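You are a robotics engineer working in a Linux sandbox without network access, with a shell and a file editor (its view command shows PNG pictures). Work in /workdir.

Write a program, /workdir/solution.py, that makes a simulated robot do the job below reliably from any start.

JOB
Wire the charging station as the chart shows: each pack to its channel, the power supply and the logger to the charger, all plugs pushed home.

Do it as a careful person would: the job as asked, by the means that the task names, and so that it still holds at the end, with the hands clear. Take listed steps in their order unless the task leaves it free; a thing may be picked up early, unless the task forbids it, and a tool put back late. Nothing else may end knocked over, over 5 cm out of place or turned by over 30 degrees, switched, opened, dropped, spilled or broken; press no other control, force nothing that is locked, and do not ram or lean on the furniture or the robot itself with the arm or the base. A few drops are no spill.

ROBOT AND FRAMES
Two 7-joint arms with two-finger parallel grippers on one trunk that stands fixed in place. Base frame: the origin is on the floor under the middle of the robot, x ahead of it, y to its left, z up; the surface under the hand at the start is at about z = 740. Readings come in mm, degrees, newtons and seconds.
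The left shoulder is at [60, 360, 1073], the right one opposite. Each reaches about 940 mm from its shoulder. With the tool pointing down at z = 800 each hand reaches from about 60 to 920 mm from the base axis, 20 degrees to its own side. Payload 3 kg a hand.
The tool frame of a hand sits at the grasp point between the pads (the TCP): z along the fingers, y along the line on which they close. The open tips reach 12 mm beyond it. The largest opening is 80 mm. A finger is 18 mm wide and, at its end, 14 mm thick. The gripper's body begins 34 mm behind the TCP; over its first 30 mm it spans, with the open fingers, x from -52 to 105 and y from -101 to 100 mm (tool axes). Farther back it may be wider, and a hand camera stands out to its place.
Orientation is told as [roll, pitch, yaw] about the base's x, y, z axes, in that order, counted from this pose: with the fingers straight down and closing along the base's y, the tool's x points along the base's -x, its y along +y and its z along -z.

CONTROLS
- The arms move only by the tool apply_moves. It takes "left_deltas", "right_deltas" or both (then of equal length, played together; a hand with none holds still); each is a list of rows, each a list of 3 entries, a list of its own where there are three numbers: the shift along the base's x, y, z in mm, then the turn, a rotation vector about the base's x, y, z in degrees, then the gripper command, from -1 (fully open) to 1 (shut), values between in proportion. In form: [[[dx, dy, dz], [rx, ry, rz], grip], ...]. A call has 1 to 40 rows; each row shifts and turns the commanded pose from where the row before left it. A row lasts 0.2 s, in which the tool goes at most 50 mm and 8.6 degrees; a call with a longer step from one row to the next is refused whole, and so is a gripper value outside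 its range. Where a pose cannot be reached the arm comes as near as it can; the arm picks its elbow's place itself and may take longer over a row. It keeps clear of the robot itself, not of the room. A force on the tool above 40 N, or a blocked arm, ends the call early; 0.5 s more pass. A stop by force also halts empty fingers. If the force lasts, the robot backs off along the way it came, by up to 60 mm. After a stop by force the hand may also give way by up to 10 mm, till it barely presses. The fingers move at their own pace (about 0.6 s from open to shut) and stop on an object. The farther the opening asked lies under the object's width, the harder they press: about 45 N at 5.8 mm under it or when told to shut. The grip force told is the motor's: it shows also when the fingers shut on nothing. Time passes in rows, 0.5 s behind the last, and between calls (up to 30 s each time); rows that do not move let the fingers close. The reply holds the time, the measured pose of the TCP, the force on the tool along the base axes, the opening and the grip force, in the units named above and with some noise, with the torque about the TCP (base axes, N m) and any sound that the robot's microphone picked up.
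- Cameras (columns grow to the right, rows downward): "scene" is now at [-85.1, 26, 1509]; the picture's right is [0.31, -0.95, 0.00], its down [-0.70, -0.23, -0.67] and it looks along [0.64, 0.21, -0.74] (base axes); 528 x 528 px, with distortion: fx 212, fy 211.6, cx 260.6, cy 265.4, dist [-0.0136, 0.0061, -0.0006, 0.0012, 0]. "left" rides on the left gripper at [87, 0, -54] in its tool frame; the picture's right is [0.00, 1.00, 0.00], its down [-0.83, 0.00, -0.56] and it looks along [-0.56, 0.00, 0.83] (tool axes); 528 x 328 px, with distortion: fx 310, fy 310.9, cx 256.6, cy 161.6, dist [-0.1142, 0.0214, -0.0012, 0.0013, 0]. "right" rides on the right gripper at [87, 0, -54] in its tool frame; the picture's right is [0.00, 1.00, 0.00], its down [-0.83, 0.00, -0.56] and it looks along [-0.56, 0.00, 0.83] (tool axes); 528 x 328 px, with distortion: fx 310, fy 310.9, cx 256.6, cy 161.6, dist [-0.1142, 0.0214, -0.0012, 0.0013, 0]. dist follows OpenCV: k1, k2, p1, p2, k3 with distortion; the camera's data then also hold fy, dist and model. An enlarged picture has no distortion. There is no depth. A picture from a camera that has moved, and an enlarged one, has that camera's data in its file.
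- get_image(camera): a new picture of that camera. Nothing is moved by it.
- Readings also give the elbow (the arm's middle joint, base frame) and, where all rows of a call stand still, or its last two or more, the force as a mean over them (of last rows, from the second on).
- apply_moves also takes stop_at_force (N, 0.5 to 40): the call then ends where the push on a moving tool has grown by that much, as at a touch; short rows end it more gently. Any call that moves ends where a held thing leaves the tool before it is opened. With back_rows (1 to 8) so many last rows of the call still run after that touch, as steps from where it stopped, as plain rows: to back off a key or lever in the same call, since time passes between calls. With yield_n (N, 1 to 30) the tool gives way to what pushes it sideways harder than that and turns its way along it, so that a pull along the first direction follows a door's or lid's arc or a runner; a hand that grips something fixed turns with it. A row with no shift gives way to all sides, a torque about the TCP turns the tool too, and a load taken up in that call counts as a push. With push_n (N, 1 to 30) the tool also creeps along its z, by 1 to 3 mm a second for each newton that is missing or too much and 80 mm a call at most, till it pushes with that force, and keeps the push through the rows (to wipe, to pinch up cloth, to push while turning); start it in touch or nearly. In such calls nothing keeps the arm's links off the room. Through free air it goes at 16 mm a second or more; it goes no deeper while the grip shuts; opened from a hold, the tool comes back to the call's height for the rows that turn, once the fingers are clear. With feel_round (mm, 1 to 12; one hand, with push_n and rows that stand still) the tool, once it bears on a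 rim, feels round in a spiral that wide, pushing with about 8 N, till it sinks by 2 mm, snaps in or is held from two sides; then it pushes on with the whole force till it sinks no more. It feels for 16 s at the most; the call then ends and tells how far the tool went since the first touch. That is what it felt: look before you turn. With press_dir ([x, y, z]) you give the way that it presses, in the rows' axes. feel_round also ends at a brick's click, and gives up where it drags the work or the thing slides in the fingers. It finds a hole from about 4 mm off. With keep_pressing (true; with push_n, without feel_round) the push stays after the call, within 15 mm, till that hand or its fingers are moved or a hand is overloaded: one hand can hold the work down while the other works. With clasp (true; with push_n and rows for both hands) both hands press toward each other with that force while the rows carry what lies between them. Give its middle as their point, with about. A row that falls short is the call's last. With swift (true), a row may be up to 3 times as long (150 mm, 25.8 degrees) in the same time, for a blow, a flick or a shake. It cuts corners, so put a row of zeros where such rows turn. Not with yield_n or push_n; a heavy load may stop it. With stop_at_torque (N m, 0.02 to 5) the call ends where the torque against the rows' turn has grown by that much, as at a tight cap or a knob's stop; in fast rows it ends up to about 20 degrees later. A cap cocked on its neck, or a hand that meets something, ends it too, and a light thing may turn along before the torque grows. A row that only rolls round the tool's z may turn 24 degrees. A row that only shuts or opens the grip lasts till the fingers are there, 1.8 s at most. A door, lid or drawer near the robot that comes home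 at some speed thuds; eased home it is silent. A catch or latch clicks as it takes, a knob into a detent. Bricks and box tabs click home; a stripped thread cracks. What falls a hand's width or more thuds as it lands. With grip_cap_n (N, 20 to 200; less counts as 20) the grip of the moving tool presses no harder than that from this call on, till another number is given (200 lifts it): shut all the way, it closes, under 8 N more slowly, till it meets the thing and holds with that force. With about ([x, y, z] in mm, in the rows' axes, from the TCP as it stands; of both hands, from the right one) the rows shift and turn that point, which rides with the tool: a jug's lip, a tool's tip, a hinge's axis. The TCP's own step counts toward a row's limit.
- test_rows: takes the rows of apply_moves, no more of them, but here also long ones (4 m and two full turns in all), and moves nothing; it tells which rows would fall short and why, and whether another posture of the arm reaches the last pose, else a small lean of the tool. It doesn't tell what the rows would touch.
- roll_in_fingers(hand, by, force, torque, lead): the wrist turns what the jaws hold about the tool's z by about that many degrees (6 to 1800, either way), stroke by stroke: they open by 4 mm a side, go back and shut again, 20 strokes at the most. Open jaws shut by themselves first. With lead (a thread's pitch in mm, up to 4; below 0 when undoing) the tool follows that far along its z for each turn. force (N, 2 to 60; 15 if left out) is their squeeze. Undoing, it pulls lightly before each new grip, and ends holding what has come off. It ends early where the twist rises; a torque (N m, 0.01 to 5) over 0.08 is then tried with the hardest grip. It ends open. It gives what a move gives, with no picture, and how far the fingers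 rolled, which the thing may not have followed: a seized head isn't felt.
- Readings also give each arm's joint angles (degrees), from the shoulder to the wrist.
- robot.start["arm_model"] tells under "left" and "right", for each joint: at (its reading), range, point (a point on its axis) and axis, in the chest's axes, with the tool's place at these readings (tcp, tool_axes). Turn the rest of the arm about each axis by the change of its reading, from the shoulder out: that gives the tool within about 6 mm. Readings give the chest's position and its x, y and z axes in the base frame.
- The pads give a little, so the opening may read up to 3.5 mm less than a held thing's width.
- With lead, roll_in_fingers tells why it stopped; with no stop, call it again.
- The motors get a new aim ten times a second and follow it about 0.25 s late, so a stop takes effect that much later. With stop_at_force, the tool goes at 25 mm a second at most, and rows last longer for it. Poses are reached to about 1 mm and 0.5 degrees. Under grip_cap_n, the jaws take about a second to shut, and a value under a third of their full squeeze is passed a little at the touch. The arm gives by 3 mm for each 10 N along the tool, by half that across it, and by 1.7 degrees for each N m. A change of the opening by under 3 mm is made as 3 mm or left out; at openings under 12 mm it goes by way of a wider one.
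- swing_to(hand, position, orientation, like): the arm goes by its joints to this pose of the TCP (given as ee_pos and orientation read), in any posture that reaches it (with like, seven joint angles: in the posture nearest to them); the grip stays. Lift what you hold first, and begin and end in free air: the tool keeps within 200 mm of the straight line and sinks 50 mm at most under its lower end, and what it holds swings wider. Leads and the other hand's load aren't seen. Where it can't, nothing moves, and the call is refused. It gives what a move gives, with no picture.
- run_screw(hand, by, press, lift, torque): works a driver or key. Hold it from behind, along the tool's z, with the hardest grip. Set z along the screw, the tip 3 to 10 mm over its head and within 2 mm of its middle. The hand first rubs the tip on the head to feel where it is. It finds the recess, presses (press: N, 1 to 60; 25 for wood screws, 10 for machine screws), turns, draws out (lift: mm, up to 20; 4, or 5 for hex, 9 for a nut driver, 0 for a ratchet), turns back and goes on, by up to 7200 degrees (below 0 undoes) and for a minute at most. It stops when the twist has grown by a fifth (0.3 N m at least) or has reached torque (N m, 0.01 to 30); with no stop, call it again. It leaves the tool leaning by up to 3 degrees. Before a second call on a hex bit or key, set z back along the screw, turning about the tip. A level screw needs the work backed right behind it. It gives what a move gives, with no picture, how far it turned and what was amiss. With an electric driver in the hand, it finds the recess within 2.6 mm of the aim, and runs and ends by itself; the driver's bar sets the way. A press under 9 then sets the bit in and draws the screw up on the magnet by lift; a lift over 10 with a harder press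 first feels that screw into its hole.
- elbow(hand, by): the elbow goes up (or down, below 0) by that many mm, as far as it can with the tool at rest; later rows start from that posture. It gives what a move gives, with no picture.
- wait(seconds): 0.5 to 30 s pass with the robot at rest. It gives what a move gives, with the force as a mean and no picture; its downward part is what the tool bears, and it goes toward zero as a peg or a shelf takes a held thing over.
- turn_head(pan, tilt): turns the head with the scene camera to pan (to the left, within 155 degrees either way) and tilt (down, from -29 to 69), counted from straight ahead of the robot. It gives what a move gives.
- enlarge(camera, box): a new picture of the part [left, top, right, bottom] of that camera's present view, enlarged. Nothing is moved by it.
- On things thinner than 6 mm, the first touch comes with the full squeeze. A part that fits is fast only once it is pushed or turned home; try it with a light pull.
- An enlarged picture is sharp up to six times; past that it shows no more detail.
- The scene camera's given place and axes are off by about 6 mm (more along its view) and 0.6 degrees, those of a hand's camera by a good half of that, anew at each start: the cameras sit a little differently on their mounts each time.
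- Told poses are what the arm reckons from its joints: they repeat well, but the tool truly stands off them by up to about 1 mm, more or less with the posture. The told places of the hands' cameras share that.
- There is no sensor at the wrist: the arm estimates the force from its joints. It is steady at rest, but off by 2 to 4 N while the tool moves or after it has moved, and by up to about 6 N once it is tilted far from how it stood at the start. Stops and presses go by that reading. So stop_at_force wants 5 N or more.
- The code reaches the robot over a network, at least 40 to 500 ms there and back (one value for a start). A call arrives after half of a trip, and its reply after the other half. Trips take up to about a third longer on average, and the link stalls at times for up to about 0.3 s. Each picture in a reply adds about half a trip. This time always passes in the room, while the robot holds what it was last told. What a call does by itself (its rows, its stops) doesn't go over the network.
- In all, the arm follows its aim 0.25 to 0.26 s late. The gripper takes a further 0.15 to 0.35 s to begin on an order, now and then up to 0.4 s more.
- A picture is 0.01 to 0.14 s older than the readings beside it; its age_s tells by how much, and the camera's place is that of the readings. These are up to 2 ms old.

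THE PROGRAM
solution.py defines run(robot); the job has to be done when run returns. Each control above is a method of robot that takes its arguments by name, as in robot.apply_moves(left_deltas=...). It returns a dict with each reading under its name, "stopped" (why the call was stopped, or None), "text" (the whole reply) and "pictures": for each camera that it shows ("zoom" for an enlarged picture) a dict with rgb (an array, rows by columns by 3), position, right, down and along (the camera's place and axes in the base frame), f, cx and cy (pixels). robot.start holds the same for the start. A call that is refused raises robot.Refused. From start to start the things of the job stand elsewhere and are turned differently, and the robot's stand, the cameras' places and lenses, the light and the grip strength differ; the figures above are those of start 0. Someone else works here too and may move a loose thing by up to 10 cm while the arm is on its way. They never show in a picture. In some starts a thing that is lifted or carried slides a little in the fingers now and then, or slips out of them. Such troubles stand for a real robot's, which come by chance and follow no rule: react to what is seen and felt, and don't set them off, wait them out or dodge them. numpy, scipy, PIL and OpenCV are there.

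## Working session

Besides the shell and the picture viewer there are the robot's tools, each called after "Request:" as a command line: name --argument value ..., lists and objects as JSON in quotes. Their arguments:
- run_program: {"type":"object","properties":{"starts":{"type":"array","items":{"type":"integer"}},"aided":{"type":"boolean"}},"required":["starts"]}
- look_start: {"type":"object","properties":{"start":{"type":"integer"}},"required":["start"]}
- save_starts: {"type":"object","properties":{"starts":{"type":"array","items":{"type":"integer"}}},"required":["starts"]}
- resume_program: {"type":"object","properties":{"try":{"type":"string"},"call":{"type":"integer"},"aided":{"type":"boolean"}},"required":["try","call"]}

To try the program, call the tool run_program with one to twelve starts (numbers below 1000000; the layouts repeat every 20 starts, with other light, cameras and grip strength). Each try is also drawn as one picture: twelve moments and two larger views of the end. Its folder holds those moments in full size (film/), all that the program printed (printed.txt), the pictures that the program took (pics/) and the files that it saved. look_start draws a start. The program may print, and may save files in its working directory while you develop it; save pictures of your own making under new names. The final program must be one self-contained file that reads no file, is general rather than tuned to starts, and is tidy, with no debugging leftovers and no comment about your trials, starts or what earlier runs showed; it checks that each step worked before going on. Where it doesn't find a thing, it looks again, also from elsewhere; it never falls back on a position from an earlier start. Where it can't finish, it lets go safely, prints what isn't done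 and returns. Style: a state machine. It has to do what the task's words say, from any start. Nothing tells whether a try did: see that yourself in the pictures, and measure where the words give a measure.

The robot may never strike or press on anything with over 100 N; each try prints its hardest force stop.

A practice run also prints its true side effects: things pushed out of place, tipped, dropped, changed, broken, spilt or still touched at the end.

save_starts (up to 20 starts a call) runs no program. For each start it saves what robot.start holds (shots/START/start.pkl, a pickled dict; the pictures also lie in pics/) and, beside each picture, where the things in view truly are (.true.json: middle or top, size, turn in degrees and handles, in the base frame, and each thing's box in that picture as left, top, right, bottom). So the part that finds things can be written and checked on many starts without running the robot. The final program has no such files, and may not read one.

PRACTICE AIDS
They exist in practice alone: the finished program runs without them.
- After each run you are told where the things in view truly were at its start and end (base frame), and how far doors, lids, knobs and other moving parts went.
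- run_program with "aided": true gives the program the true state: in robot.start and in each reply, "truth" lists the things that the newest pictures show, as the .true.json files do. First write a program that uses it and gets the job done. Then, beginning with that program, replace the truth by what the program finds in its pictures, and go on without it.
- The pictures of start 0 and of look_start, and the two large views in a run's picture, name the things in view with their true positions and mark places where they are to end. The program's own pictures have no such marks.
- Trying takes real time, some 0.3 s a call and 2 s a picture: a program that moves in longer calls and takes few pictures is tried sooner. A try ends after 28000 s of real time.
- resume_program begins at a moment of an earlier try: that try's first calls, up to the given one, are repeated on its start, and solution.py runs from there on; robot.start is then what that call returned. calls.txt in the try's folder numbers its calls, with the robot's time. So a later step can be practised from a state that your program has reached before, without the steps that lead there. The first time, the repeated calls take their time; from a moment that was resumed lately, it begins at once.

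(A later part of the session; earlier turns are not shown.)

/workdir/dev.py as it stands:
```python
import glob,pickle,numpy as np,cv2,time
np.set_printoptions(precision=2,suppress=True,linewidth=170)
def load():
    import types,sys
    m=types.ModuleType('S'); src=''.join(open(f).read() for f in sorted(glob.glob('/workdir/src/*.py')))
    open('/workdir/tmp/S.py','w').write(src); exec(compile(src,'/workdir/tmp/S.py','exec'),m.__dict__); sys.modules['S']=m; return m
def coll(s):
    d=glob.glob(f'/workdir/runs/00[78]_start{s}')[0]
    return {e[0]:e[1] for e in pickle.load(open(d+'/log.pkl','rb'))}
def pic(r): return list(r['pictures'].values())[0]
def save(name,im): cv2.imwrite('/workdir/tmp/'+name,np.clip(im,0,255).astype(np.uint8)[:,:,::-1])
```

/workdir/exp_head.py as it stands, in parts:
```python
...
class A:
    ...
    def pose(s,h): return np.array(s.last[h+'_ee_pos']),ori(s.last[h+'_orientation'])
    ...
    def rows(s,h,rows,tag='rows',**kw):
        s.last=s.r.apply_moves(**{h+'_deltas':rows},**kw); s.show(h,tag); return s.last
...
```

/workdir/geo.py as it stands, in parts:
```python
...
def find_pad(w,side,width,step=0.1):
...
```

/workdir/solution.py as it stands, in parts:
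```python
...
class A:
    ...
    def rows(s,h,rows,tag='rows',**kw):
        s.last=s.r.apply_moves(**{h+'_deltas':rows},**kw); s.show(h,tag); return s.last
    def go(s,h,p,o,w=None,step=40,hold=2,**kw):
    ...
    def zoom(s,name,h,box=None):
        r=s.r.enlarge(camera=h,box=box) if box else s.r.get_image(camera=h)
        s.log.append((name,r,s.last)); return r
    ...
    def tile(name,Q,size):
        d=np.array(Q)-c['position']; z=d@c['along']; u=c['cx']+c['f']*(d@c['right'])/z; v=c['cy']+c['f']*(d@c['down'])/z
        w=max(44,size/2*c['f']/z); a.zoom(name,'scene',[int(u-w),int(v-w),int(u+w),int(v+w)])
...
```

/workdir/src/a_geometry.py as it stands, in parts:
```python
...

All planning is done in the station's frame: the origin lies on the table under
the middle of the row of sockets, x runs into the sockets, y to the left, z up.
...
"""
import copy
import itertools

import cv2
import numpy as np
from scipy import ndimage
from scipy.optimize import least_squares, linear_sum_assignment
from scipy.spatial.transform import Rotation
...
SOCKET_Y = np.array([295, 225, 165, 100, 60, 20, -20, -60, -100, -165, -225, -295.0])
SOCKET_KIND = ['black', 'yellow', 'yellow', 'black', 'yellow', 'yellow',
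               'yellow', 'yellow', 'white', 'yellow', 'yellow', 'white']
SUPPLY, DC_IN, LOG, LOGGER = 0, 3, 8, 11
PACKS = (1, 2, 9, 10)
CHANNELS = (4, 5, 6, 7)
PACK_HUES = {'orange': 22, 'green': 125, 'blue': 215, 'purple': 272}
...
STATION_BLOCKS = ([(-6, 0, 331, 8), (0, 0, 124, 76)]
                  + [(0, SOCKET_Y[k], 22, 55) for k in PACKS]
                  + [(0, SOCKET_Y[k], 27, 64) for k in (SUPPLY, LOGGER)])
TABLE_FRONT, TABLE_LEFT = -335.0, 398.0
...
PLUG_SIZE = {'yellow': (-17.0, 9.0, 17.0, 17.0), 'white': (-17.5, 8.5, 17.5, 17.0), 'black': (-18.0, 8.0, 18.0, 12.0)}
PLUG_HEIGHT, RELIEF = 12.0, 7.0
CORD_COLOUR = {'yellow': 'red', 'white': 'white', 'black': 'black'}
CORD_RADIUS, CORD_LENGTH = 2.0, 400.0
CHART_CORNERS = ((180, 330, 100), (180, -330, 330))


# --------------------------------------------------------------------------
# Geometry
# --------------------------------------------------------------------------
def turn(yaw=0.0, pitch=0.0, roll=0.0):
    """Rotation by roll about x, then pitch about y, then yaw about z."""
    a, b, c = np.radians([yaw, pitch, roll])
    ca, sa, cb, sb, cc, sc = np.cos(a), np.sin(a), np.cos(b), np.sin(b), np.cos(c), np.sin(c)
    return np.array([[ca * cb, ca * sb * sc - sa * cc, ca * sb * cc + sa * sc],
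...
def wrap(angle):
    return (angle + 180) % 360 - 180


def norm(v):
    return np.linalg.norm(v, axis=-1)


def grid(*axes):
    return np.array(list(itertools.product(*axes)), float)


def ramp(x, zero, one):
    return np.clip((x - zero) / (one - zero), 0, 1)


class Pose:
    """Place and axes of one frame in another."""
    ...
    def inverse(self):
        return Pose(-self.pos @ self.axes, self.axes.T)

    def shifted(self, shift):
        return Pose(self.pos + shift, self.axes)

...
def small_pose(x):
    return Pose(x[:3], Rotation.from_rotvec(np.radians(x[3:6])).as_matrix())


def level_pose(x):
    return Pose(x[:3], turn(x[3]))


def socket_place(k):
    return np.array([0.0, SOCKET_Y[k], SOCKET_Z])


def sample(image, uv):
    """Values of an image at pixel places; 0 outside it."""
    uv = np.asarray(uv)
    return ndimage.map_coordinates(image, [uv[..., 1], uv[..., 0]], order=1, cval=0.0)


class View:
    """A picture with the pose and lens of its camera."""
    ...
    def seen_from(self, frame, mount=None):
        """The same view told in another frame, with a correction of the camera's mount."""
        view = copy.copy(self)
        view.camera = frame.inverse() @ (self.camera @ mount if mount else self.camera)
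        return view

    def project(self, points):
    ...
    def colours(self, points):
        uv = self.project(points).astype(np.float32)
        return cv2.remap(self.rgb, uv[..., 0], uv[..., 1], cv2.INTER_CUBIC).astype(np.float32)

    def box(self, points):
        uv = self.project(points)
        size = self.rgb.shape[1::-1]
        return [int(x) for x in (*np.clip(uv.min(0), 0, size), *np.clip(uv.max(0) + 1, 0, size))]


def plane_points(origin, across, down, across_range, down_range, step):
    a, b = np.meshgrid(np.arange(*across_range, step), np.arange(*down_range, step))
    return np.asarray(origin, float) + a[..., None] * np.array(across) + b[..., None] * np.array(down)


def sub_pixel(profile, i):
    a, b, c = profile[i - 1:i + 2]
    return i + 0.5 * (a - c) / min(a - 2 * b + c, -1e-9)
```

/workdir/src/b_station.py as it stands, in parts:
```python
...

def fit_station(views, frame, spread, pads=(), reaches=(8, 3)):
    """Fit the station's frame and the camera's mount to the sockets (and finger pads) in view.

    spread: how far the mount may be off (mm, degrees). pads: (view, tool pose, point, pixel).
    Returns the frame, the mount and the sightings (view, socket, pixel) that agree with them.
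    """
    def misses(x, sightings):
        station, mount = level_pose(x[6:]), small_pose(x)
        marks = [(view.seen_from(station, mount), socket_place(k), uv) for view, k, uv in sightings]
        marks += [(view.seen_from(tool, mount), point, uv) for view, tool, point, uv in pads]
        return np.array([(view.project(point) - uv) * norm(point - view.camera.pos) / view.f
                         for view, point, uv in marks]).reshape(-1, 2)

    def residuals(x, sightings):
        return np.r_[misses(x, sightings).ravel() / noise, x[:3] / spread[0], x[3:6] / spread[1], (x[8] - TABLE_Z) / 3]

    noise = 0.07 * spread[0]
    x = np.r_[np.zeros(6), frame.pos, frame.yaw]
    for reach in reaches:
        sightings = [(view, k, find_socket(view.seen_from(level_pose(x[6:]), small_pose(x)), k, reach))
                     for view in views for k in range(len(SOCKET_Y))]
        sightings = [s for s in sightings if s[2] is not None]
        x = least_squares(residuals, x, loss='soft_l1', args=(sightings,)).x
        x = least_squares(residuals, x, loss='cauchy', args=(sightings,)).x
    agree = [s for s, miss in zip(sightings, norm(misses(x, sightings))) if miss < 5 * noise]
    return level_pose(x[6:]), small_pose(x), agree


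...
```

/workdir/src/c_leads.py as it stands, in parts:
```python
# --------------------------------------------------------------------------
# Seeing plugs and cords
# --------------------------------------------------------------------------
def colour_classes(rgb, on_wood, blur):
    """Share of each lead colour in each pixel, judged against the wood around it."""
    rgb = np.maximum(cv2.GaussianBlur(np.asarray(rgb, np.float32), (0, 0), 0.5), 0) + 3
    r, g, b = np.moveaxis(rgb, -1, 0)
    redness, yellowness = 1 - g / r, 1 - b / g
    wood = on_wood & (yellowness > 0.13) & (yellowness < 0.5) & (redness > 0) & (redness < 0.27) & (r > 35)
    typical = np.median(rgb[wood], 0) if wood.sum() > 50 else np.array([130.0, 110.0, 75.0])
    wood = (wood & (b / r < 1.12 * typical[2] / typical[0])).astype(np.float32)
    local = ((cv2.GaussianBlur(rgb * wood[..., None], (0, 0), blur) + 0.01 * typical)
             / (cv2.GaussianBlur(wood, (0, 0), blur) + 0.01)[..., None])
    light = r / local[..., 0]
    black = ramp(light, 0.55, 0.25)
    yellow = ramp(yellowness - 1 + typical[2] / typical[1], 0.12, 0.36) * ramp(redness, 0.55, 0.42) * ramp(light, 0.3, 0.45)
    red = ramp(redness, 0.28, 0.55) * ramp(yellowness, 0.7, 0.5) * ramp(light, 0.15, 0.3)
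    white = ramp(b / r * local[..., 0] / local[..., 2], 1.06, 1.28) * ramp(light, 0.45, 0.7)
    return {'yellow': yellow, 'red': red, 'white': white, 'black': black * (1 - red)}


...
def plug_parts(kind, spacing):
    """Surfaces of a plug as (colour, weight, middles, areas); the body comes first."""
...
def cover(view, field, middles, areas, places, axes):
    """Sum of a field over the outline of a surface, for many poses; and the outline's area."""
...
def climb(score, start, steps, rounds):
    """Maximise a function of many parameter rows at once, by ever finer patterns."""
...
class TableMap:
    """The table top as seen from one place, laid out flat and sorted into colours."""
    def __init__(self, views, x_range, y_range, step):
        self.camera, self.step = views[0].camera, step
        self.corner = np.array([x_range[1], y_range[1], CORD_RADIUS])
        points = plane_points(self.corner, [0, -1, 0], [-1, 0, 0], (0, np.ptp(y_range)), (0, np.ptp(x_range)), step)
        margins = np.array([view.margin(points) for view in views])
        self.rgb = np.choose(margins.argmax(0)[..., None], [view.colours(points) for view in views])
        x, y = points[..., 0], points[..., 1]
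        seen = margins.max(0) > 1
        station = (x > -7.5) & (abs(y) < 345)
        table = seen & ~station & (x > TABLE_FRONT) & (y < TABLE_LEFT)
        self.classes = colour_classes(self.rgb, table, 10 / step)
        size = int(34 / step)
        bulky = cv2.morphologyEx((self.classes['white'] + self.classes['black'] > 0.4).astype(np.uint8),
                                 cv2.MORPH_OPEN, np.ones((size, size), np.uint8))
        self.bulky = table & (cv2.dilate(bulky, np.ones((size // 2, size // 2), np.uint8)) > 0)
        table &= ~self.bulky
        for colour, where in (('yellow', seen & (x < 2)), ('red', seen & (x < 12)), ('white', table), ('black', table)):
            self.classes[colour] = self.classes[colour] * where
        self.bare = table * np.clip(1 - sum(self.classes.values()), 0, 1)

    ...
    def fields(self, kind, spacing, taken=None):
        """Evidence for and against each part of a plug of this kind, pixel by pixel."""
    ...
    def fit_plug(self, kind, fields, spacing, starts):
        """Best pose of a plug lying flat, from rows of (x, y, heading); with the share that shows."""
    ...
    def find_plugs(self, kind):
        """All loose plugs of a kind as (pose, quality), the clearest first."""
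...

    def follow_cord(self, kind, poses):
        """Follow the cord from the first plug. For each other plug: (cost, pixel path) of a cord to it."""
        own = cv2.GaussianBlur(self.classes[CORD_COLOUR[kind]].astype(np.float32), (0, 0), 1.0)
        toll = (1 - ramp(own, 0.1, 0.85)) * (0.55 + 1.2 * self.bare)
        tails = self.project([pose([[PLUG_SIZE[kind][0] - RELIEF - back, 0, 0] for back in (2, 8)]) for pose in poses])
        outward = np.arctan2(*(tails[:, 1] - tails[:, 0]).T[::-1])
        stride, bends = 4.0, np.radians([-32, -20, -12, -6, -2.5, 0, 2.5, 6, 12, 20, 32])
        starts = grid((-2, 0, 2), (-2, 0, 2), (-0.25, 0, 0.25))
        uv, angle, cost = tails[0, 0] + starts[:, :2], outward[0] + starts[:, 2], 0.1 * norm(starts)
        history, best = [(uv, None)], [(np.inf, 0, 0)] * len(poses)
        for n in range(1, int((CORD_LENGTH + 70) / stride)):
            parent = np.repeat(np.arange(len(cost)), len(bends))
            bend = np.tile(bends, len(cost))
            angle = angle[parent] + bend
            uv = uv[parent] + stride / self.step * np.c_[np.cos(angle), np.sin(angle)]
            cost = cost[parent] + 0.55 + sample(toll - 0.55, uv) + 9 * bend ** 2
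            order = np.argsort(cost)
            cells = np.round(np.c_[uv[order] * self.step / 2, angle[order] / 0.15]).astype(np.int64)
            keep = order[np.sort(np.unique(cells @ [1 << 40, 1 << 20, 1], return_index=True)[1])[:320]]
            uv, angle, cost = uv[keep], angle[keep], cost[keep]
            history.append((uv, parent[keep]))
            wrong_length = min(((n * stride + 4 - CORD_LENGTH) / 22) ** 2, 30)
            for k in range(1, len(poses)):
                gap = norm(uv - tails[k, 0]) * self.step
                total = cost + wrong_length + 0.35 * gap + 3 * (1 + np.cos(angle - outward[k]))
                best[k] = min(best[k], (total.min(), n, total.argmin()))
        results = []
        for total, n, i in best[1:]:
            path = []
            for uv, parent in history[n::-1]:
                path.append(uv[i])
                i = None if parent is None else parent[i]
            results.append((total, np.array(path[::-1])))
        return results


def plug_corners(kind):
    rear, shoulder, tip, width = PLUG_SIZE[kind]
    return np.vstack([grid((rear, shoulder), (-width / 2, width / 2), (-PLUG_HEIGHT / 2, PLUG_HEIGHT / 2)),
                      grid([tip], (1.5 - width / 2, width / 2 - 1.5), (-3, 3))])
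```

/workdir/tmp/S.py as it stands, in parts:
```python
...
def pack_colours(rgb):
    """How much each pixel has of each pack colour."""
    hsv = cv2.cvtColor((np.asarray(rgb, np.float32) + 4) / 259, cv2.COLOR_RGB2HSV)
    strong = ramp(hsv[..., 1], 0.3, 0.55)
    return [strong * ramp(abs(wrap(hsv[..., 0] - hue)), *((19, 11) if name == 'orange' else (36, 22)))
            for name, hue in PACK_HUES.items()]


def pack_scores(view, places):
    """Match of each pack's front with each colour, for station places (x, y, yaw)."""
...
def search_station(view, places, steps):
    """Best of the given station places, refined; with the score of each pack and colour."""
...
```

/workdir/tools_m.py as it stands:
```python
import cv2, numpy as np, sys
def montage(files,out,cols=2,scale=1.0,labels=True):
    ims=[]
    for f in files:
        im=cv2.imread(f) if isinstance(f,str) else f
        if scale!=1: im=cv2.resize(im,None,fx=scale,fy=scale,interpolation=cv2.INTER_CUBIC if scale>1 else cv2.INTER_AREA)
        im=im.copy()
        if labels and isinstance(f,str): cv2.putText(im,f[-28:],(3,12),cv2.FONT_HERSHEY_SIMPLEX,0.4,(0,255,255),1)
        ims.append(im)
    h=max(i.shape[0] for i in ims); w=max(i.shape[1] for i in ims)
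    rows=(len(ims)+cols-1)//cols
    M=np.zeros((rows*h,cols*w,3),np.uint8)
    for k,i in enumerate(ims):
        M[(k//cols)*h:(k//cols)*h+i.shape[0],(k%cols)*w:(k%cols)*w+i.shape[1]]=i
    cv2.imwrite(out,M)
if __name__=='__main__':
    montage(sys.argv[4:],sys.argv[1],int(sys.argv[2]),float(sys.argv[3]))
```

```bash
cd /workdir && python3 - <<'E'
s=open('src/a_geometry.py').read()
s=s.replace("CORD_RADIUS, CORD_LENGTH = 2.0, 400.0","CORD_RADIUS, CORD_LENGTH = 2.0, 403.0")
s=s.replace('''def sample(image, uv):''','''def seated_pose(k):
    return Pose(socket_place(k) - [PLUG_SIZE[SOCKET_KIND[k]][1], 0, 0], np.eye(3))


def sample(image, uv):''')
s=s.replace("import copy\nimport itertools\n","import copy\nimport enum\nimport itertools\n").replace("import least_squares, linear_sum_assignment","import least_squares")
s=s.replace('''def plane_points(''','''    def box_round(self, point, radius):
        half = radius * self.f[0] / ((point - self.camera.pos) @ self.camera.axes[:, 2])
        uv, size = self.project(point), self.rgb.shape[1::-1]
        return [int(x) for x in (*np.clip(uv - half, 0, size), *np.clip(uv + half, 0, size))]


def plane_points(''').replace("+ 1, 0, size))]\n\n\n    def box_round","+ 1, 0, size))]\n\n    def box_round")
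open('src/a_geometry.py','w').write(s)

s=open('src/b_station.py').read()
s=s.replace('''def fit_station(''','''def find_pad(view, side, opening):
    """The rear outer corner of a finger's pad: its point in the hand's frame and its pixel, or None."""
    corner = np.array([PAD_CORNER[0], side * (opening / 2 + PAD_CORNER[1]), PAD_CORNER[2]])
    points = plane_points(corner, [0, side, 0], [0, 0, -1], (-14, 11), (-17, 10), 0.1)
    grey = cv2.GaussianBlur(np.maximum(view.colours(points), 0).mean(2), (0, 0), 2)
    pattern = np.zeros((100, 70), np.float32)
    pattern[:80, :50], pattern[:80, 50:], pattern[80:, :50] = -1 / 4000, 0.5 / 1600, 0.5 / 1000
    match = cv2.matchTemplate(np.log(grey + 5), pattern, cv2.TM_CCORR)
    j, i = np.add(np.unravel_index(match.argmax(), match.shape), (80, 50))
    edges = (np.diff(grey[j - 80:j - 20, i - 15:i + 15].mean(0)), np.diff(grey[j - 15:j + 15, i - 50:i - 10].mean(1)))
    if match.max() < 0.8 or any(edge.argmax() in (0, len(edge) - 1) for edge in edges):
        return None
    across, down = (0.1 * (sub_pixel(edge, edge.argmax()) - 14.5) for edge in edges)
    return corner, view.project(points[j, i] + [0, side * across, -down])


def fit_station(''')
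s=s.replace("pads: (view, tool pose, point, pixel)","pads: (view, hand pose, point, pixel)").replace("[(view.seen_from(tool, mount), point, uv) for view, tool, point, uv in pads]","[(view.seen_from(hand, mount), point, uv) for view, hand, point, uv in pads]")
open('src/b_station.py','w').write(s)

s=open('src/a_geometry.py').read()
s=s.replace("CHART_CORNERS = ((180, 330, 100), (180, -330, 330))\n","""CHART_CORNERS = ((180, 330, 100), (180, -330, 330))

# A hand's frame sits at its grasp point: x ahead, y along the closing line, z up the fingers.
PAD_CORNER = (-9.0, 9.1, -9.45)
FINGER_TIP = 12.0
SHOULDER = {'left': np.array([60, 360, 1073.0]), 'right': np.array([60, -360, 1073.0])}
PARKING = {'left': (460, 570, 1030), 'right': (440, -420, 1030)}
TILT = 15.0
CARRY_Z = 62.0
""")
open('src/a_geometry.py','w').write(s)

s=open('src/c_leads.py').read()
s=s.replace('''        size = int(34 / step)
        bulky = cv2.morphologyEx((self.classes['white'] + self.classes['black'] > 0.4).astype(np.uint8),
                                 cv2.MORPH_OPEN, np.ones((size, size), np.uint8))
        self.bulky = table & (cv2.dilate(bulky, np.ones((size // 2, size // 2), np.uint8)) > 0)
''','''        foreign = (sum(self.classes.values()) - self.classes['yellow'] > 0.3) & table | ~seen
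        self.bulky = table & (distance_to(distance_to(~foreign) * step > 21) * step < 27)
''')
s=s.replace('''def colour_classes(rgb, on_wood, blur):
    """Share of each lead colour in each pixel, judged against the wood around it."""''','''def distance_to(mask):
    return cv2.distanceTransform((~mask).astype(np.uint8), cv2.DIST_L2, 5)


def colour_classes(rgb, on_wood, blur):
    """Share of each lead colour in each pixel, judged against the wood around it."""''')
# tracing
i=s.index("    def follow_cord"); j=s.index("def plug_corners")
s=s[:i]+'''    def follow_cord(self, kind, poses):
        """Follow the cord from the first of these plugs.

        Returns the pixel path of its first stretch, and (cost, pixel path) of a cord to each other plug.
        """
        own = cv2.GaussianBlur(self.classes[CORD_COLOUR[kind]].astype(np.float32), (0, 0), 1.0 / self.step)
        toll = (1 - ramp(own, 0.1, 0.85)) * (0.45 + 1.3 * self.bare)
        tails = np.array([pose([[PLUG_SIZE[kind][0] - RELIEF - back, 0, 0] for back in (2, 8)]) for pose in poses])
        droop = tails[:, 0, 2] - PLUG_HEIGHT / 2
        tails = self.project(tails)
        outward = np.arctan2(*(tails[:, 1] - tails[:, 0]).T[::-1])
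        bends = np.radians([-32, -20, -12, -6, -2.5, 0, 2.5, 6, 12, 20, 32])
        starts = grid((-2, 0, 2), (-2, 0, 2), (-0.25, 0, 0.25))
        uv, angle, cost = tails[0, 0] + starts[:, :2] / self.step, outward[0] + starts[:, 2], 0.1 * norm(starts)
        history, best = [(uv, None)], [(np.inf, 0, 0)] * len(poses)
        for n in range(1, int((CORD_LENGTH + droop[0] + droop.max() + 50) / STRIDE)):
            parent = np.repeat(np.arange(len(cost)), len(bends))
            bend = np.tile(bends, len(cost))
            angle = angle[parent] + bend
            uv = uv[parent] + STRIDE / self.step * np.c_[np.cos(angle), np.sin(angle)]
            cost = cost[parent] + 0.45 + sample(toll - 0.45, uv) + 9 * bend ** 2
            order = np.argsort(cost)
            cells = np.round(np.c_[uv[order] * self.step / 2.5, angle[order] / 0.2]).astype(np.int64)
            keep = order[np.sort(np.unique(cells @ [1 << 40, 1 << 20, 1], return_index=True)[1])[:600]]
            uv, angle, cost = uv[keep], angle[keep], cost[keep]
            history.append((uv, parent[keep]))
            for k in range(1, len(poses)):
                excess = (n + 1) * STRIDE - CORD_LENGTH - droop[0] - droop[k]
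                total = (cost + (excess / (18 + 0.25 * (droop[0] + droop[k]))) ** 2
                         + 0.35 * self.step * norm(uv - tails[k, 0]) + 3 * (1 + np.cos(angle - outward[k])))
                best[k] = min(best[k], (total.min(), n, total.argmin()))

        def path(n, i):
            points = []
            for places, parents in history[n::-1]:
                points.append(places[i])
                i = None if parents is None else parents[i]
            return np.array(points[::-1])

        return path(45, 0)[:36], [(total, path(n, i)) for total, n, i in best[1:]]


'''+s[j:]+'''def gauge_plug(view, kind, expected):
    """Pose in the hand's frame of the plug between the fingers, and how clearly its outline shows."""
    rgb = np.maximum(cv2.GaussianBlur(view.rgb.astype(np.float32), (0, 0), 1.0), 0) + 3
    r, g, b = np.moveaxis(rgb, -1, 0)
    if kind == 'yellow':
        share = ramp(1 - b / g, 0.35, 0.6) * ramp(1 - g / r, 0.55, 0.42)
        share *= ramp(g / np.percentile(g[share >= min(share.max(), 0.9)], 70), 0.35, 0.6)
    elif kind == 'white':
        share = ramp(b / r, 0.66, 0.82) * ramp(g / np.percentile(g, 80), 0.3, 0.5)
    else:
        share = ramp(np.log(r / np.percentile(r, 85)), -0.7, -1.5)
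    scale = view.f[0] / norm(view.camera.pos - expected.pos)
    best = np.array([*expected.pos, expected.pitch])
    prior = best.copy()
    for blur, steps in ((1.3, (1.5, 0.5, 1, 4)), (0.5, (0.6, 0.3, 0.4, 1.5))):
        parts = plug_parts(kind, 1.5 * blur)[:2 if kind == 'black' else 1]
        field = -2.5 * blur * scale ** 2 * ndimage.gaussian_laplace(share, blur * scale)

        def edge_length(rows):
            axes = np.array([turn(0, pitch) for pitch in rows[:, 3]])
            return sum(cover(view, field, middles, areas, rows[:, :3], axes)[0] for _, _, middles, areas in parts)

        def score(rows):
            return edge_length(rows) - (((rows - prior) / (4, 1, 4, 10)) ** 2).sum(1)

        if blur > 1:
            starts = prior + grid(range(-6, 7, 3), [0], range(-8, 9, 2), range(-24, 25, 6))
            best = starts[score(starts).argmax()]
        best, _ = climb(score, best, steps, 3)
    return Pose(best[:3], turn(0, best[3])), edge_length(best[None])[0]


'''
s=s.replace('''# Seeing plugs and cords
# --------------------------------------------------------------------------
''','''# Seeing plugs and cords
# --------------------------------------------------------------------------
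STRIDE = 4.0


''')
open('src/c_leads.py','w').write(s)
E
cat > t5.py <<'E'
from dev import *
S=load()
mount=S.small_pose(np.array([2.4,-2.67,0.42,0.23,-0.07,-0.4]))
ims=[]
def overlay(v,kind,p):
    im=np.ascontiguousarray(np.clip(v.rgb*1.5,0,255).astype(np.uint8))
    for c,w,m,a in S.plug_parts(kind,0.3)[:2]:
        cv2.polylines(im,[cv2.convexHull(v.project(p(m)).round().astype(np.int32))],True,(0,255,255),1)
    return im
for run in('005','006'):
  for n,r,l in pickle.load(open(f'runs/{run}_start0/log.pkl','rb')):
    if n.endswith(('_up','_at','_shut')) and n[0]!='w':
        o=l['left_orientation']; hand=S.Pose(l['left_ee_pos'],S.turn(o[2],o[1],o[0]))
        v=S.View(pic(r)).seen_from(hand,mount)
        exp=S.Pose(S.turn(0,15)@[7,0,-9.5],S.turn(0,15))
        t=time.time(); p,q=S.gauge_plug(v,'yellow',exp); w=hand@p
        T=min([t for t in r['truth'] if 'plug' in t['name']],key=lambda t:np.linalg.norm(np.array(t['centre'])-w.pos),default=None)
        print(n,p.pos,round(p.pitch,1),round(q,1),'world',w.pos,round(w.pitch,1),T and (T['centre'],T['tilt']),round(time.time()-t,2))
        ims.append(overlay(v,'yellow',p))
import tools_m
tools_m.montage([i[:,:,::-1] for i in ims[:9]],'tmp/a.png',3)
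E
python3 t5.py
```

```text
y1_shut [ 4.45  0.5  -8.84] 15.2 49.0 world [686.19 525.8  746.99] 0.4 ([687.0, 527.0, 746.0], 90) 0.43
y1_up [ 4.3   0.25 -9.24] 15.6 50.4 world [687.12 526.06 796.87] 0.8 ([687.0, 527.0, 796.0], 90) 0.54
y1_at [ 4.    0.5  -8.54] 15.0 50.9 world [724.9  397.31 773.61] -0.2 ([726.0, 398.0, 773.0], 91) 0.38
y2_shut [  2.8    0.   -10.59] 15.6 50.6 world [702.06 478.17 746.9 ] 0.6 ([703.0, 480.0, 746.0], 90) 0.46
y2_up [  2.8   -0.05 -10.59] 15.6 51.1 world [699.83 482.35 749.06] 1.0 ([701.0, 484.0, 749.0], 90) 0.41
y2_at [  2.2    0.45 -10.14] 16.2 42.5 world [723.73 191.84 771.57] 1.3 ([726.0, 193.0, 770.0], 90) 0.49
mis-18_shut [ 3.03  0.23 -9.49] 15.6 44.4 world [685.65 523.62 746.7 ] 0.8 ([687.0, 524.0, 746.0], 91) 0.62
mis-18_up [  4.     0.38 -10.04] 15.0 50.1 world [687.21 523.8  791.57] -0.3 ([687.0, 524.0, 791.0], 91) 0.36
mis30_shut [ 6.1   0.05 -9.59] 15.6 48.1 world [667.11 531.06 746.93] 0.5 ([668.0, 533.0, 747.0], 91) 0.59
mis30_up [  8.88   0.07 -10.04] 13.6 53.4 world [669.11 531.55 791.82] -1.5 ([668.0, 532.0, 792.0], 91) 0.67
high_shut [  2.88   0.23 -10.79] 14.9 45.0 world [642.48 532.75 746.82] -0.0 ([644.0, 534.0, 746.0], 90) 0.48
high_up [  3.93   0.33 -11.84] 16.0 53.3 world [643.42 533.42 791.77] 1.1 ([644.0, 534.0, 791.0], 90) 0.54
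```

View /workdir/tmp/a.png

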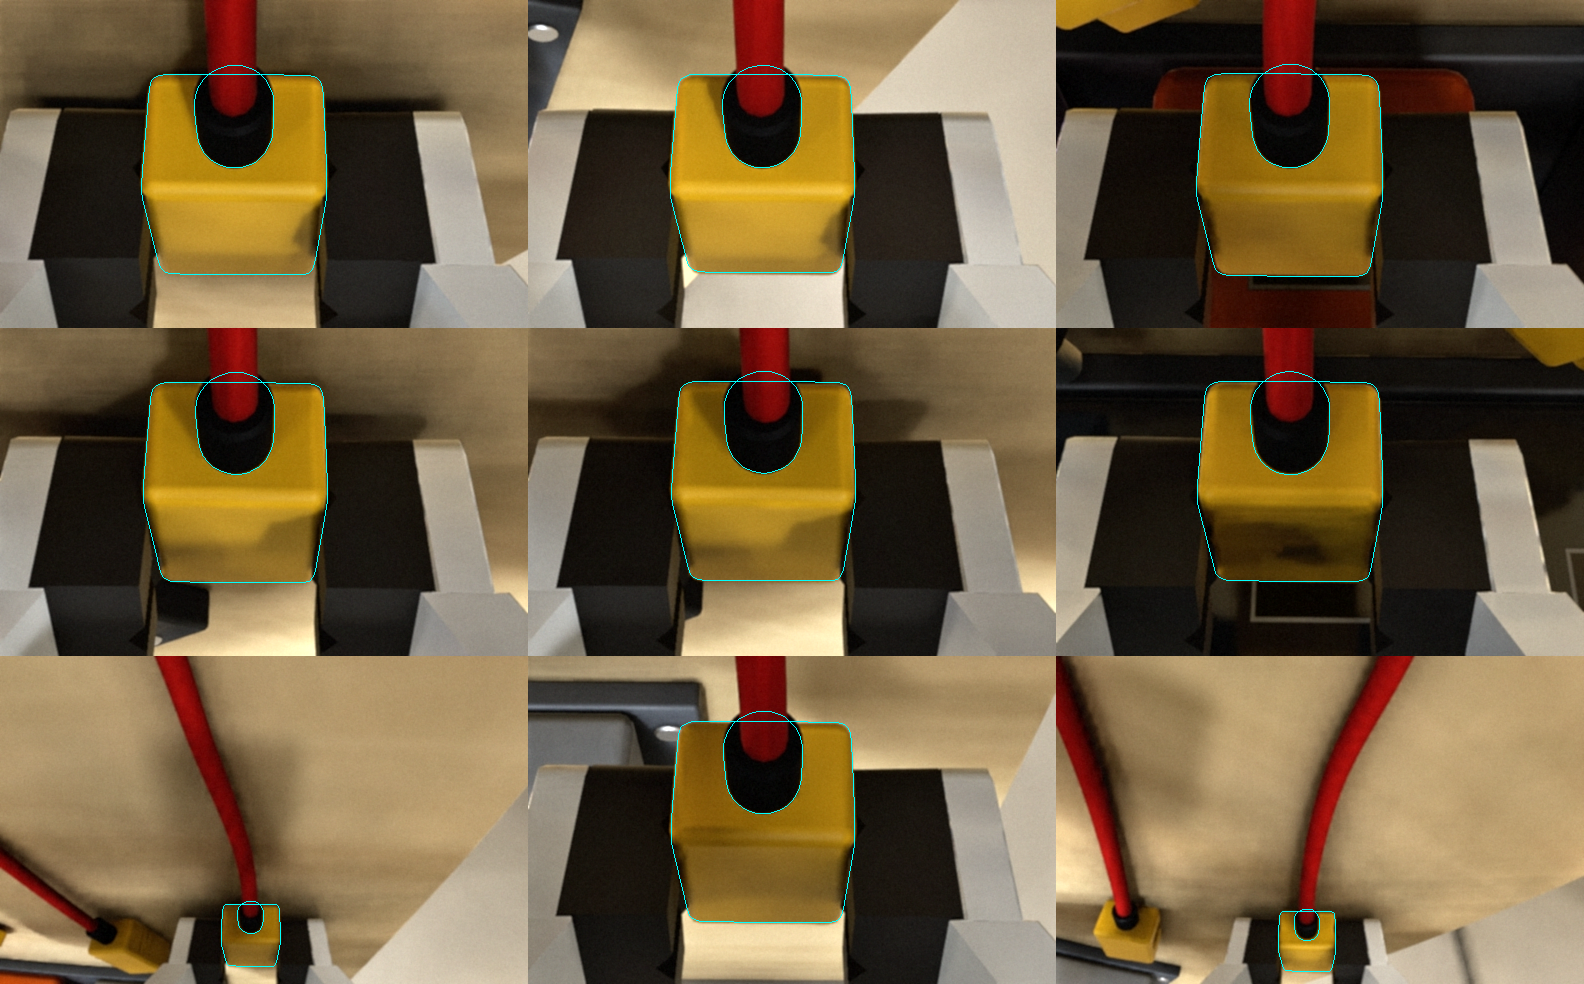

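```bash
cd /workdir && cat > src/d_model.py <<'E'
# --------------------------------------------------------------------------
# What lies on the table
# --------------------------------------------------------------------------
class Plug:
    """One end of a lead."""

    def __init__(self, kind):
        self.kind = kind
        self.mate = None
        self.pose = None        # where it was last seen or left
        self.seen = False
        self.handled = False    # its lead was moved since the last survey
        self.socket = None      # the socket that it sits in
        self.goal = None        # the socket that it is meant for
        self.firm = False       # it is known to be pushed home
        self.cord = None        # points along its cord, from this end on
        self.whole = False      # the cord could be followed to the mate
        self.covered = False    # a cord lies on top of it
        self.tries = dict.fromkeys(Way, 0)

    @property
    def tail(self):
        return self.pose([PLUG_SIZE[self.kind][0] - RELIEF, 0, 0])


class Way(enum.Enum):
    """Ways to take a plug."""
    PLUG_IN = 'by its body, to plug it in'
    SHIFT = 'by its body, to lay it down in a better place'
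    PULL = 'by its cord, to draw it into the open'
    PRESS = 'by its body, to press it home again'


def match_plugs(table, plugs):
    """Tell which of the plugs in view is which, by their cords and by where they last were."""
    kind = plugs[0].kind
    loose = [plug for plug in plugs if plug.socket is None]
    found = table.find_plugs(kind)[:min(len(loose) + 2, 9)]
    seated = [plug for plug in plugs if plug.socket is not None]
    poses = [pose for pose, _ in found] + [plug.pose for plug in seated]
    absent = len(poses)
    link = np.full((absent + 1, absent + 1), 40.0)
    stretches, paths = [], {}
    for i, pose in enumerate(poses):
        others = [j for j in range(absent) if j != i]
        stretch, results = table.follow_cord(kind, [pose] + [poses[j] for j in others])
        stretches.append(stretch)
        for j, (cost, path) in zip(others, results):
            paths[i, j] = cost, path
    for i, j in itertools.combinations(range(absent), 2):
        cost, path = paths[i, j]
        if paths[j, i][0] < cost:
            cost, path = paths[j, i][0], paths[j, i][1][::-1]
        paths[i, j], paths[j, i] = (cost, path), (cost, path[::-1])
        link[i, j] = link[j, i] = min(cost, 40) + 0.01 * norm(poses[i].pos - poses[j].pos)

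    def surprise(plug, pose):
        if plug.pose is None:
            return 0.0
        moved = norm(pose.pos - plug.pose.pos)
        return np.interp(moved, (0, 5, 40, 150, 600), (0, 0.5, 8, 12, 20)) * (0.4 if plug.handled else 1)

    choices = list(range(len(found))) + [absent] * max(len(loose) - len(found), 0)
    orders = np.array(list(itertools.permutations(choices, len(loose))), int)
    index = {plug: orders[:, n] for n, plug in enumerate(loose)}
    index.update({plug: np.full(len(orders), len(found) + n) for n, plug in enumerate(seated)})
    total = sum(link[index[plug], index[plug.mate]] for plug in plugs) / 2
    for plug in loose:
        costs = [surprise(plug, pose) + 40 * (1 - quality) for pose, quality in found]
        total = total + np.array(costs + [40.0] * (len(seated) + 1))[index[plug]]
    chosen = {plug: rows[total.argmin()] for plug, rows in index.items()}
    for plug, i in chosen.items():
        plug.seen = i != absent
        cost, path = paths.get((i, chosen[plug.mate]), (np.inf, None))
        plug.whole = cost < 38
        plug.cord = path if plug.whole else stretches[i] if plug.seen else None
        if plug.seen:
            plug.pose, plug.handled = poses[i], False
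    return [pose for i, (pose, quality) in enumerate(found) if i not in chosen.values() and quality > 0.6]


def raise_cords(table, plugs):
    """Turn the cords' pixel paths into points, lifted where they leave a plug or climb over one."""
    lying = [plug for plug in plugs if plug.seen and plug.socket is None]
    for plug in plugs:
        plug.covered = False
    for plug in plugs:
        if plug.cord is None:
            continue
        path = plug.cord
        along = STRIDE * np.arange(len(path))
        z = np.full(len(path), CORD_RADIUS)
        for end, distance in [(plug, along)] + [(plug.mate, along[::-1])] * int(plug.whole):
            span = 35 if end.socket is None else 150
            z = np.maximum(z, CORD_RADIUS + (end.pose.pos[2] - CORD_RADIUS) * np.cos(np.pi / 2 * ramp(distance, 0, span)) ** 2)
        shows = sample(table.classes[CORD_COLOUR[plug.kind]], path) > 0.5
        on_top = table.place(path, PLUG_HEIGHT + CORD_RADIUS)
        for under in lying:
            rear, shoulder, _, width = PLUG_SIZE[under.kind]
            x, y, _ = under.pose.inverse()(on_top).T
            over = shows & (x > rear) & (x < shoulder + 3) & (abs(y) < width / 2) & (z < 22)
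            if over.sum() >= 2:
                under.covered = True
                gap = abs(along[:, None] - along[over]).min(1)
                z = np.maximum(z, CORD_RADIUS + PLUG_HEIGHT * np.cos(np.pi / 2 * ramp(gap, 0, 55)) ** 2)
        plug.cord = table.place(path, z)


class Heights:
    """Height of whatever stands on the table, on a grid of 1 mm."""
    CORNER = np.array([-400, -540])

    def __init__(self, table, plugs, without, cord_free=0.0):
        """Leaves out one plug and the first stretch of its cord."""
        self.z = np.zeros((560, 1080), np.float32)
        for plug in plugs:
            if plug.cord is not None and not (plug.whole and plug.mate is without):
                self.add_cord(plug.cord[int(cord_free / STRIDE):] if plug is without else plug.cord)
            if plug.seen and plug is not without:
                self.add_solid(plug.pose(plug_corners(plug.kind)), plug.pose.pos[2] + PLUG_HEIGHT / 2)
                self.add_cord(np.array([plug.pose.pos, plug.tail]), 3.5)
        for front, middle, half, top in STATION_BLOCKS:
            self.add_solid(grid((front, 150), (middle - half, middle + half), [0]), top)
        rows, columns = np.nonzero(table.bulky)
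        places = table.place(np.c_[columns, rows], 10.0)
        cells = self.cells(places[places[:, 1] < 0])
        self.z[cells] = np.maximum(self.z[cells], 30)

    def cells(self, points):
        index = np.round(points[..., :2] - self.CORNER).astype(int)
        return np.clip(index[..., 0], 0, len(self.z) - 1), np.clip(index[..., 1], 0, self.z.shape[1] - 1)

    def add_solid(self, corners, top):
        mask = np.zeros(self.z.shape, np.uint8)
        cv2.fillConvexPoly(mask, cv2.convexHull(np.stack(self.cells(corners)[::-1], -1).astype(np.int32)), 1)
        np.maximum(self.z, mask * np.float32(top), out=self.z)

    def add_cord(self, points, radius=CORD_RADIUS):
        if len(points) > 1:
            line = np.concatenate([np.linspace(a, b, int(norm(a - b)) + 2) for a, b in zip(points, points[1:])])
            disc = grid(range(-3, 4), range(-3, 4), [radius])
            tube = (line[:, None] + disc[norm(disc[:, :2]) <= radius]).reshape(-1, 3)
            np.maximum.at(self.z, self.cells(tube), tube[:, 2].astype(np.float32))

    def grown(self, by):
        return cv2.dilate(self.z, cv2.getStructuringElement(cv2.MORPH_ELLIPSE, (2 * by + 1, 2 * by + 1)))

    def room(self):
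        """Distance to the nearest thing, for each cell."""
        return distance_to(self.z > 0)


E
cat > src/e_plan.py <<'E'
# --------------------------------------------------------------------------
# Planning
# --------------------------------------------------------------------------
class Grasp:
    """A way to take a plug: the hand's pose on it, the opening, and where the hand is to take it."""

    def __init__(self, plug, way, cost, pose, opening, end=None):
        self.plug, self.way, self.cost, self.pose, self.opening, self.end = plug, way, cost, pose, opening, end
        self.arm = None
        self.hold = pose.inverse() @ plug.pose      # the plug in the hand's frame


def tip_drop(tilt):
    """How far the lowest edge of the fingers lies under the grasp point."""
    return FINGER_TIP * np.cos(np.radians(tilt)) + 9 * np.sin(np.radians(abs(tilt)))


def hand_underside(opening, closed):
    """Points of the fingertips, as far as they sweep in closing, and of the rest of the hand."""
    inner = opening / 2
    tips = grid(np.linspace(-9, 9, 7), np.r_[np.linspace(closed / 2 + 2.5, inner, 2), inner + np.linspace(3, 14, 5)], [-FINGER_TIP])
    rest = np.vstack([grid((-10, -5, 0, 5, 10), [inner + y], [z]) for y, z in ((14, 5), (17, 9), (20, 13), (23, 18), (26, 22))]
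                     + [grid([-9], inner + np.array([0, 7, 14]), (0, 12, 24)),
                        grid((-22, 22), np.linspace(0, 101, 14), [34]), grid((-31, 31), np.linspace(0, 101, 14), [50]),
                        grid((30, 52), (0, 16), [46]), grid((-105, -97, -80), (0, 8, 16), [48])])
    return [np.vstack([points, points * [1, -1, 1]]) for points in (tips, rest)]


def fit_hand(heights, tight, loose, pose, opening, closed):
    """How far the hand must be raised to clear what lies there, and how narrowly it then passes."""
    tips, rest = (pose(points) for points in hand_underside(opening, closed))
    at_tips, at_rest = heights.cells(tips), heights.cells(rest)
    rise = max(0.0, (tight[at_tips] + 0.4 - tips[:, 2]).max(), (tight[at_rest] + 2 - rest[:, 2]).max())
    graze = max(0.0, (loose[at_tips] - tips[:, 2]).max() - rise) + max(0.0, (loose[at_rest] + 4 - rest[:, 2]).max() - rise)
    return rise, min(graze, 14.0)


def body_grasps(heights, plug, way):
    """Grasps on the plug's body that clear everything, with their costs."""
    width = PLUG_SIZE[plug.kind][3]
    tight, loose = heights.grown(1), heights.grown(4)
    if way is Way.PLUG_IN:
        options = grid((0, -8, 8, -16, 16, -24, 24), (TILT, 21, 10), (-8, -11), (6, 3), (0, -2.5, 2.5))
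    else:
        options = grid((0, -15, 15, -30, 30, 180, 165, 195), (5, TILT, 24), (-5, -11, 1, 7), (5, 3), [0])
    highest = 1.5 if plug.kind == 'black' else 4.2
    grasps = []
    for askew, tilt, along, slack, across in options:
        skew = np.radians(abs(wrap(2 * askew) / 2))
        opening = width / np.cos(skew) + 18 * np.tan(skew) + 2 * (slack + abs(across))
        place = plug.pose([along, across, 0])
        pose = Pose([*place[:2], tip_drop(tilt) + 1.0], turn(wrap(plug.pose.yaw + askew), -tilt))
        rise, graze = fit_hand(heights, tight, loose, pose, opening, width)
        if rise <= highest and abs(pose.yaw) < 115:
            cost = (3.0 * rise / highest + 0.25 * graze + 14 * skew ** 2 + 0.15 * (6 - slack) + 0.15 * abs(across)
                    + 0.08 * abs(tilt - options[0, 1]) + 0.12 * abs(along - options[0, 2]) + 6 * plug.covered)
            grasp = Grasp(plug, way, cost, pose.shifted([0, 0, rise]), opening)
            square = Pose(plug.pose([along, 0, grasp.pose.pos[2] - PLUG_HEIGHT / 2]),
                          turn(plug.pose.yaw + 180 * round(askew / 180), -tilt))
            grasp.hold = square.inverse() @ plug.pose
            grasps.append(grasp)
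    return grasps


def spot_costs(heights, room, plug, places):
    """How bad each place would be for this plug to lie in."""
    x, y = places[..., 0], places[..., 1]
    return (0.4 * np.maximum(32 - room[heights.cells(places)], 0) + 0.15 * np.maximum(x + 75, 0)
            + 0.05 * np.maximum(-190 - x, 0) + 0.2 * np.maximum(abs(y) - 335, 0)
            + 0.006 * abs(y - SOCKET_Y[plug.goal]) + 0.01 * norm(places - plug.pose.pos)
            + (0.03 * np.maximum(norm(places - plug.mate.tail) - 220, 0) if plug.mate.pose else 0))


def cord_grasps(heights, plug):
    """Grasps on the cord behind the plug, each with the pull that brings the plug into the open."""
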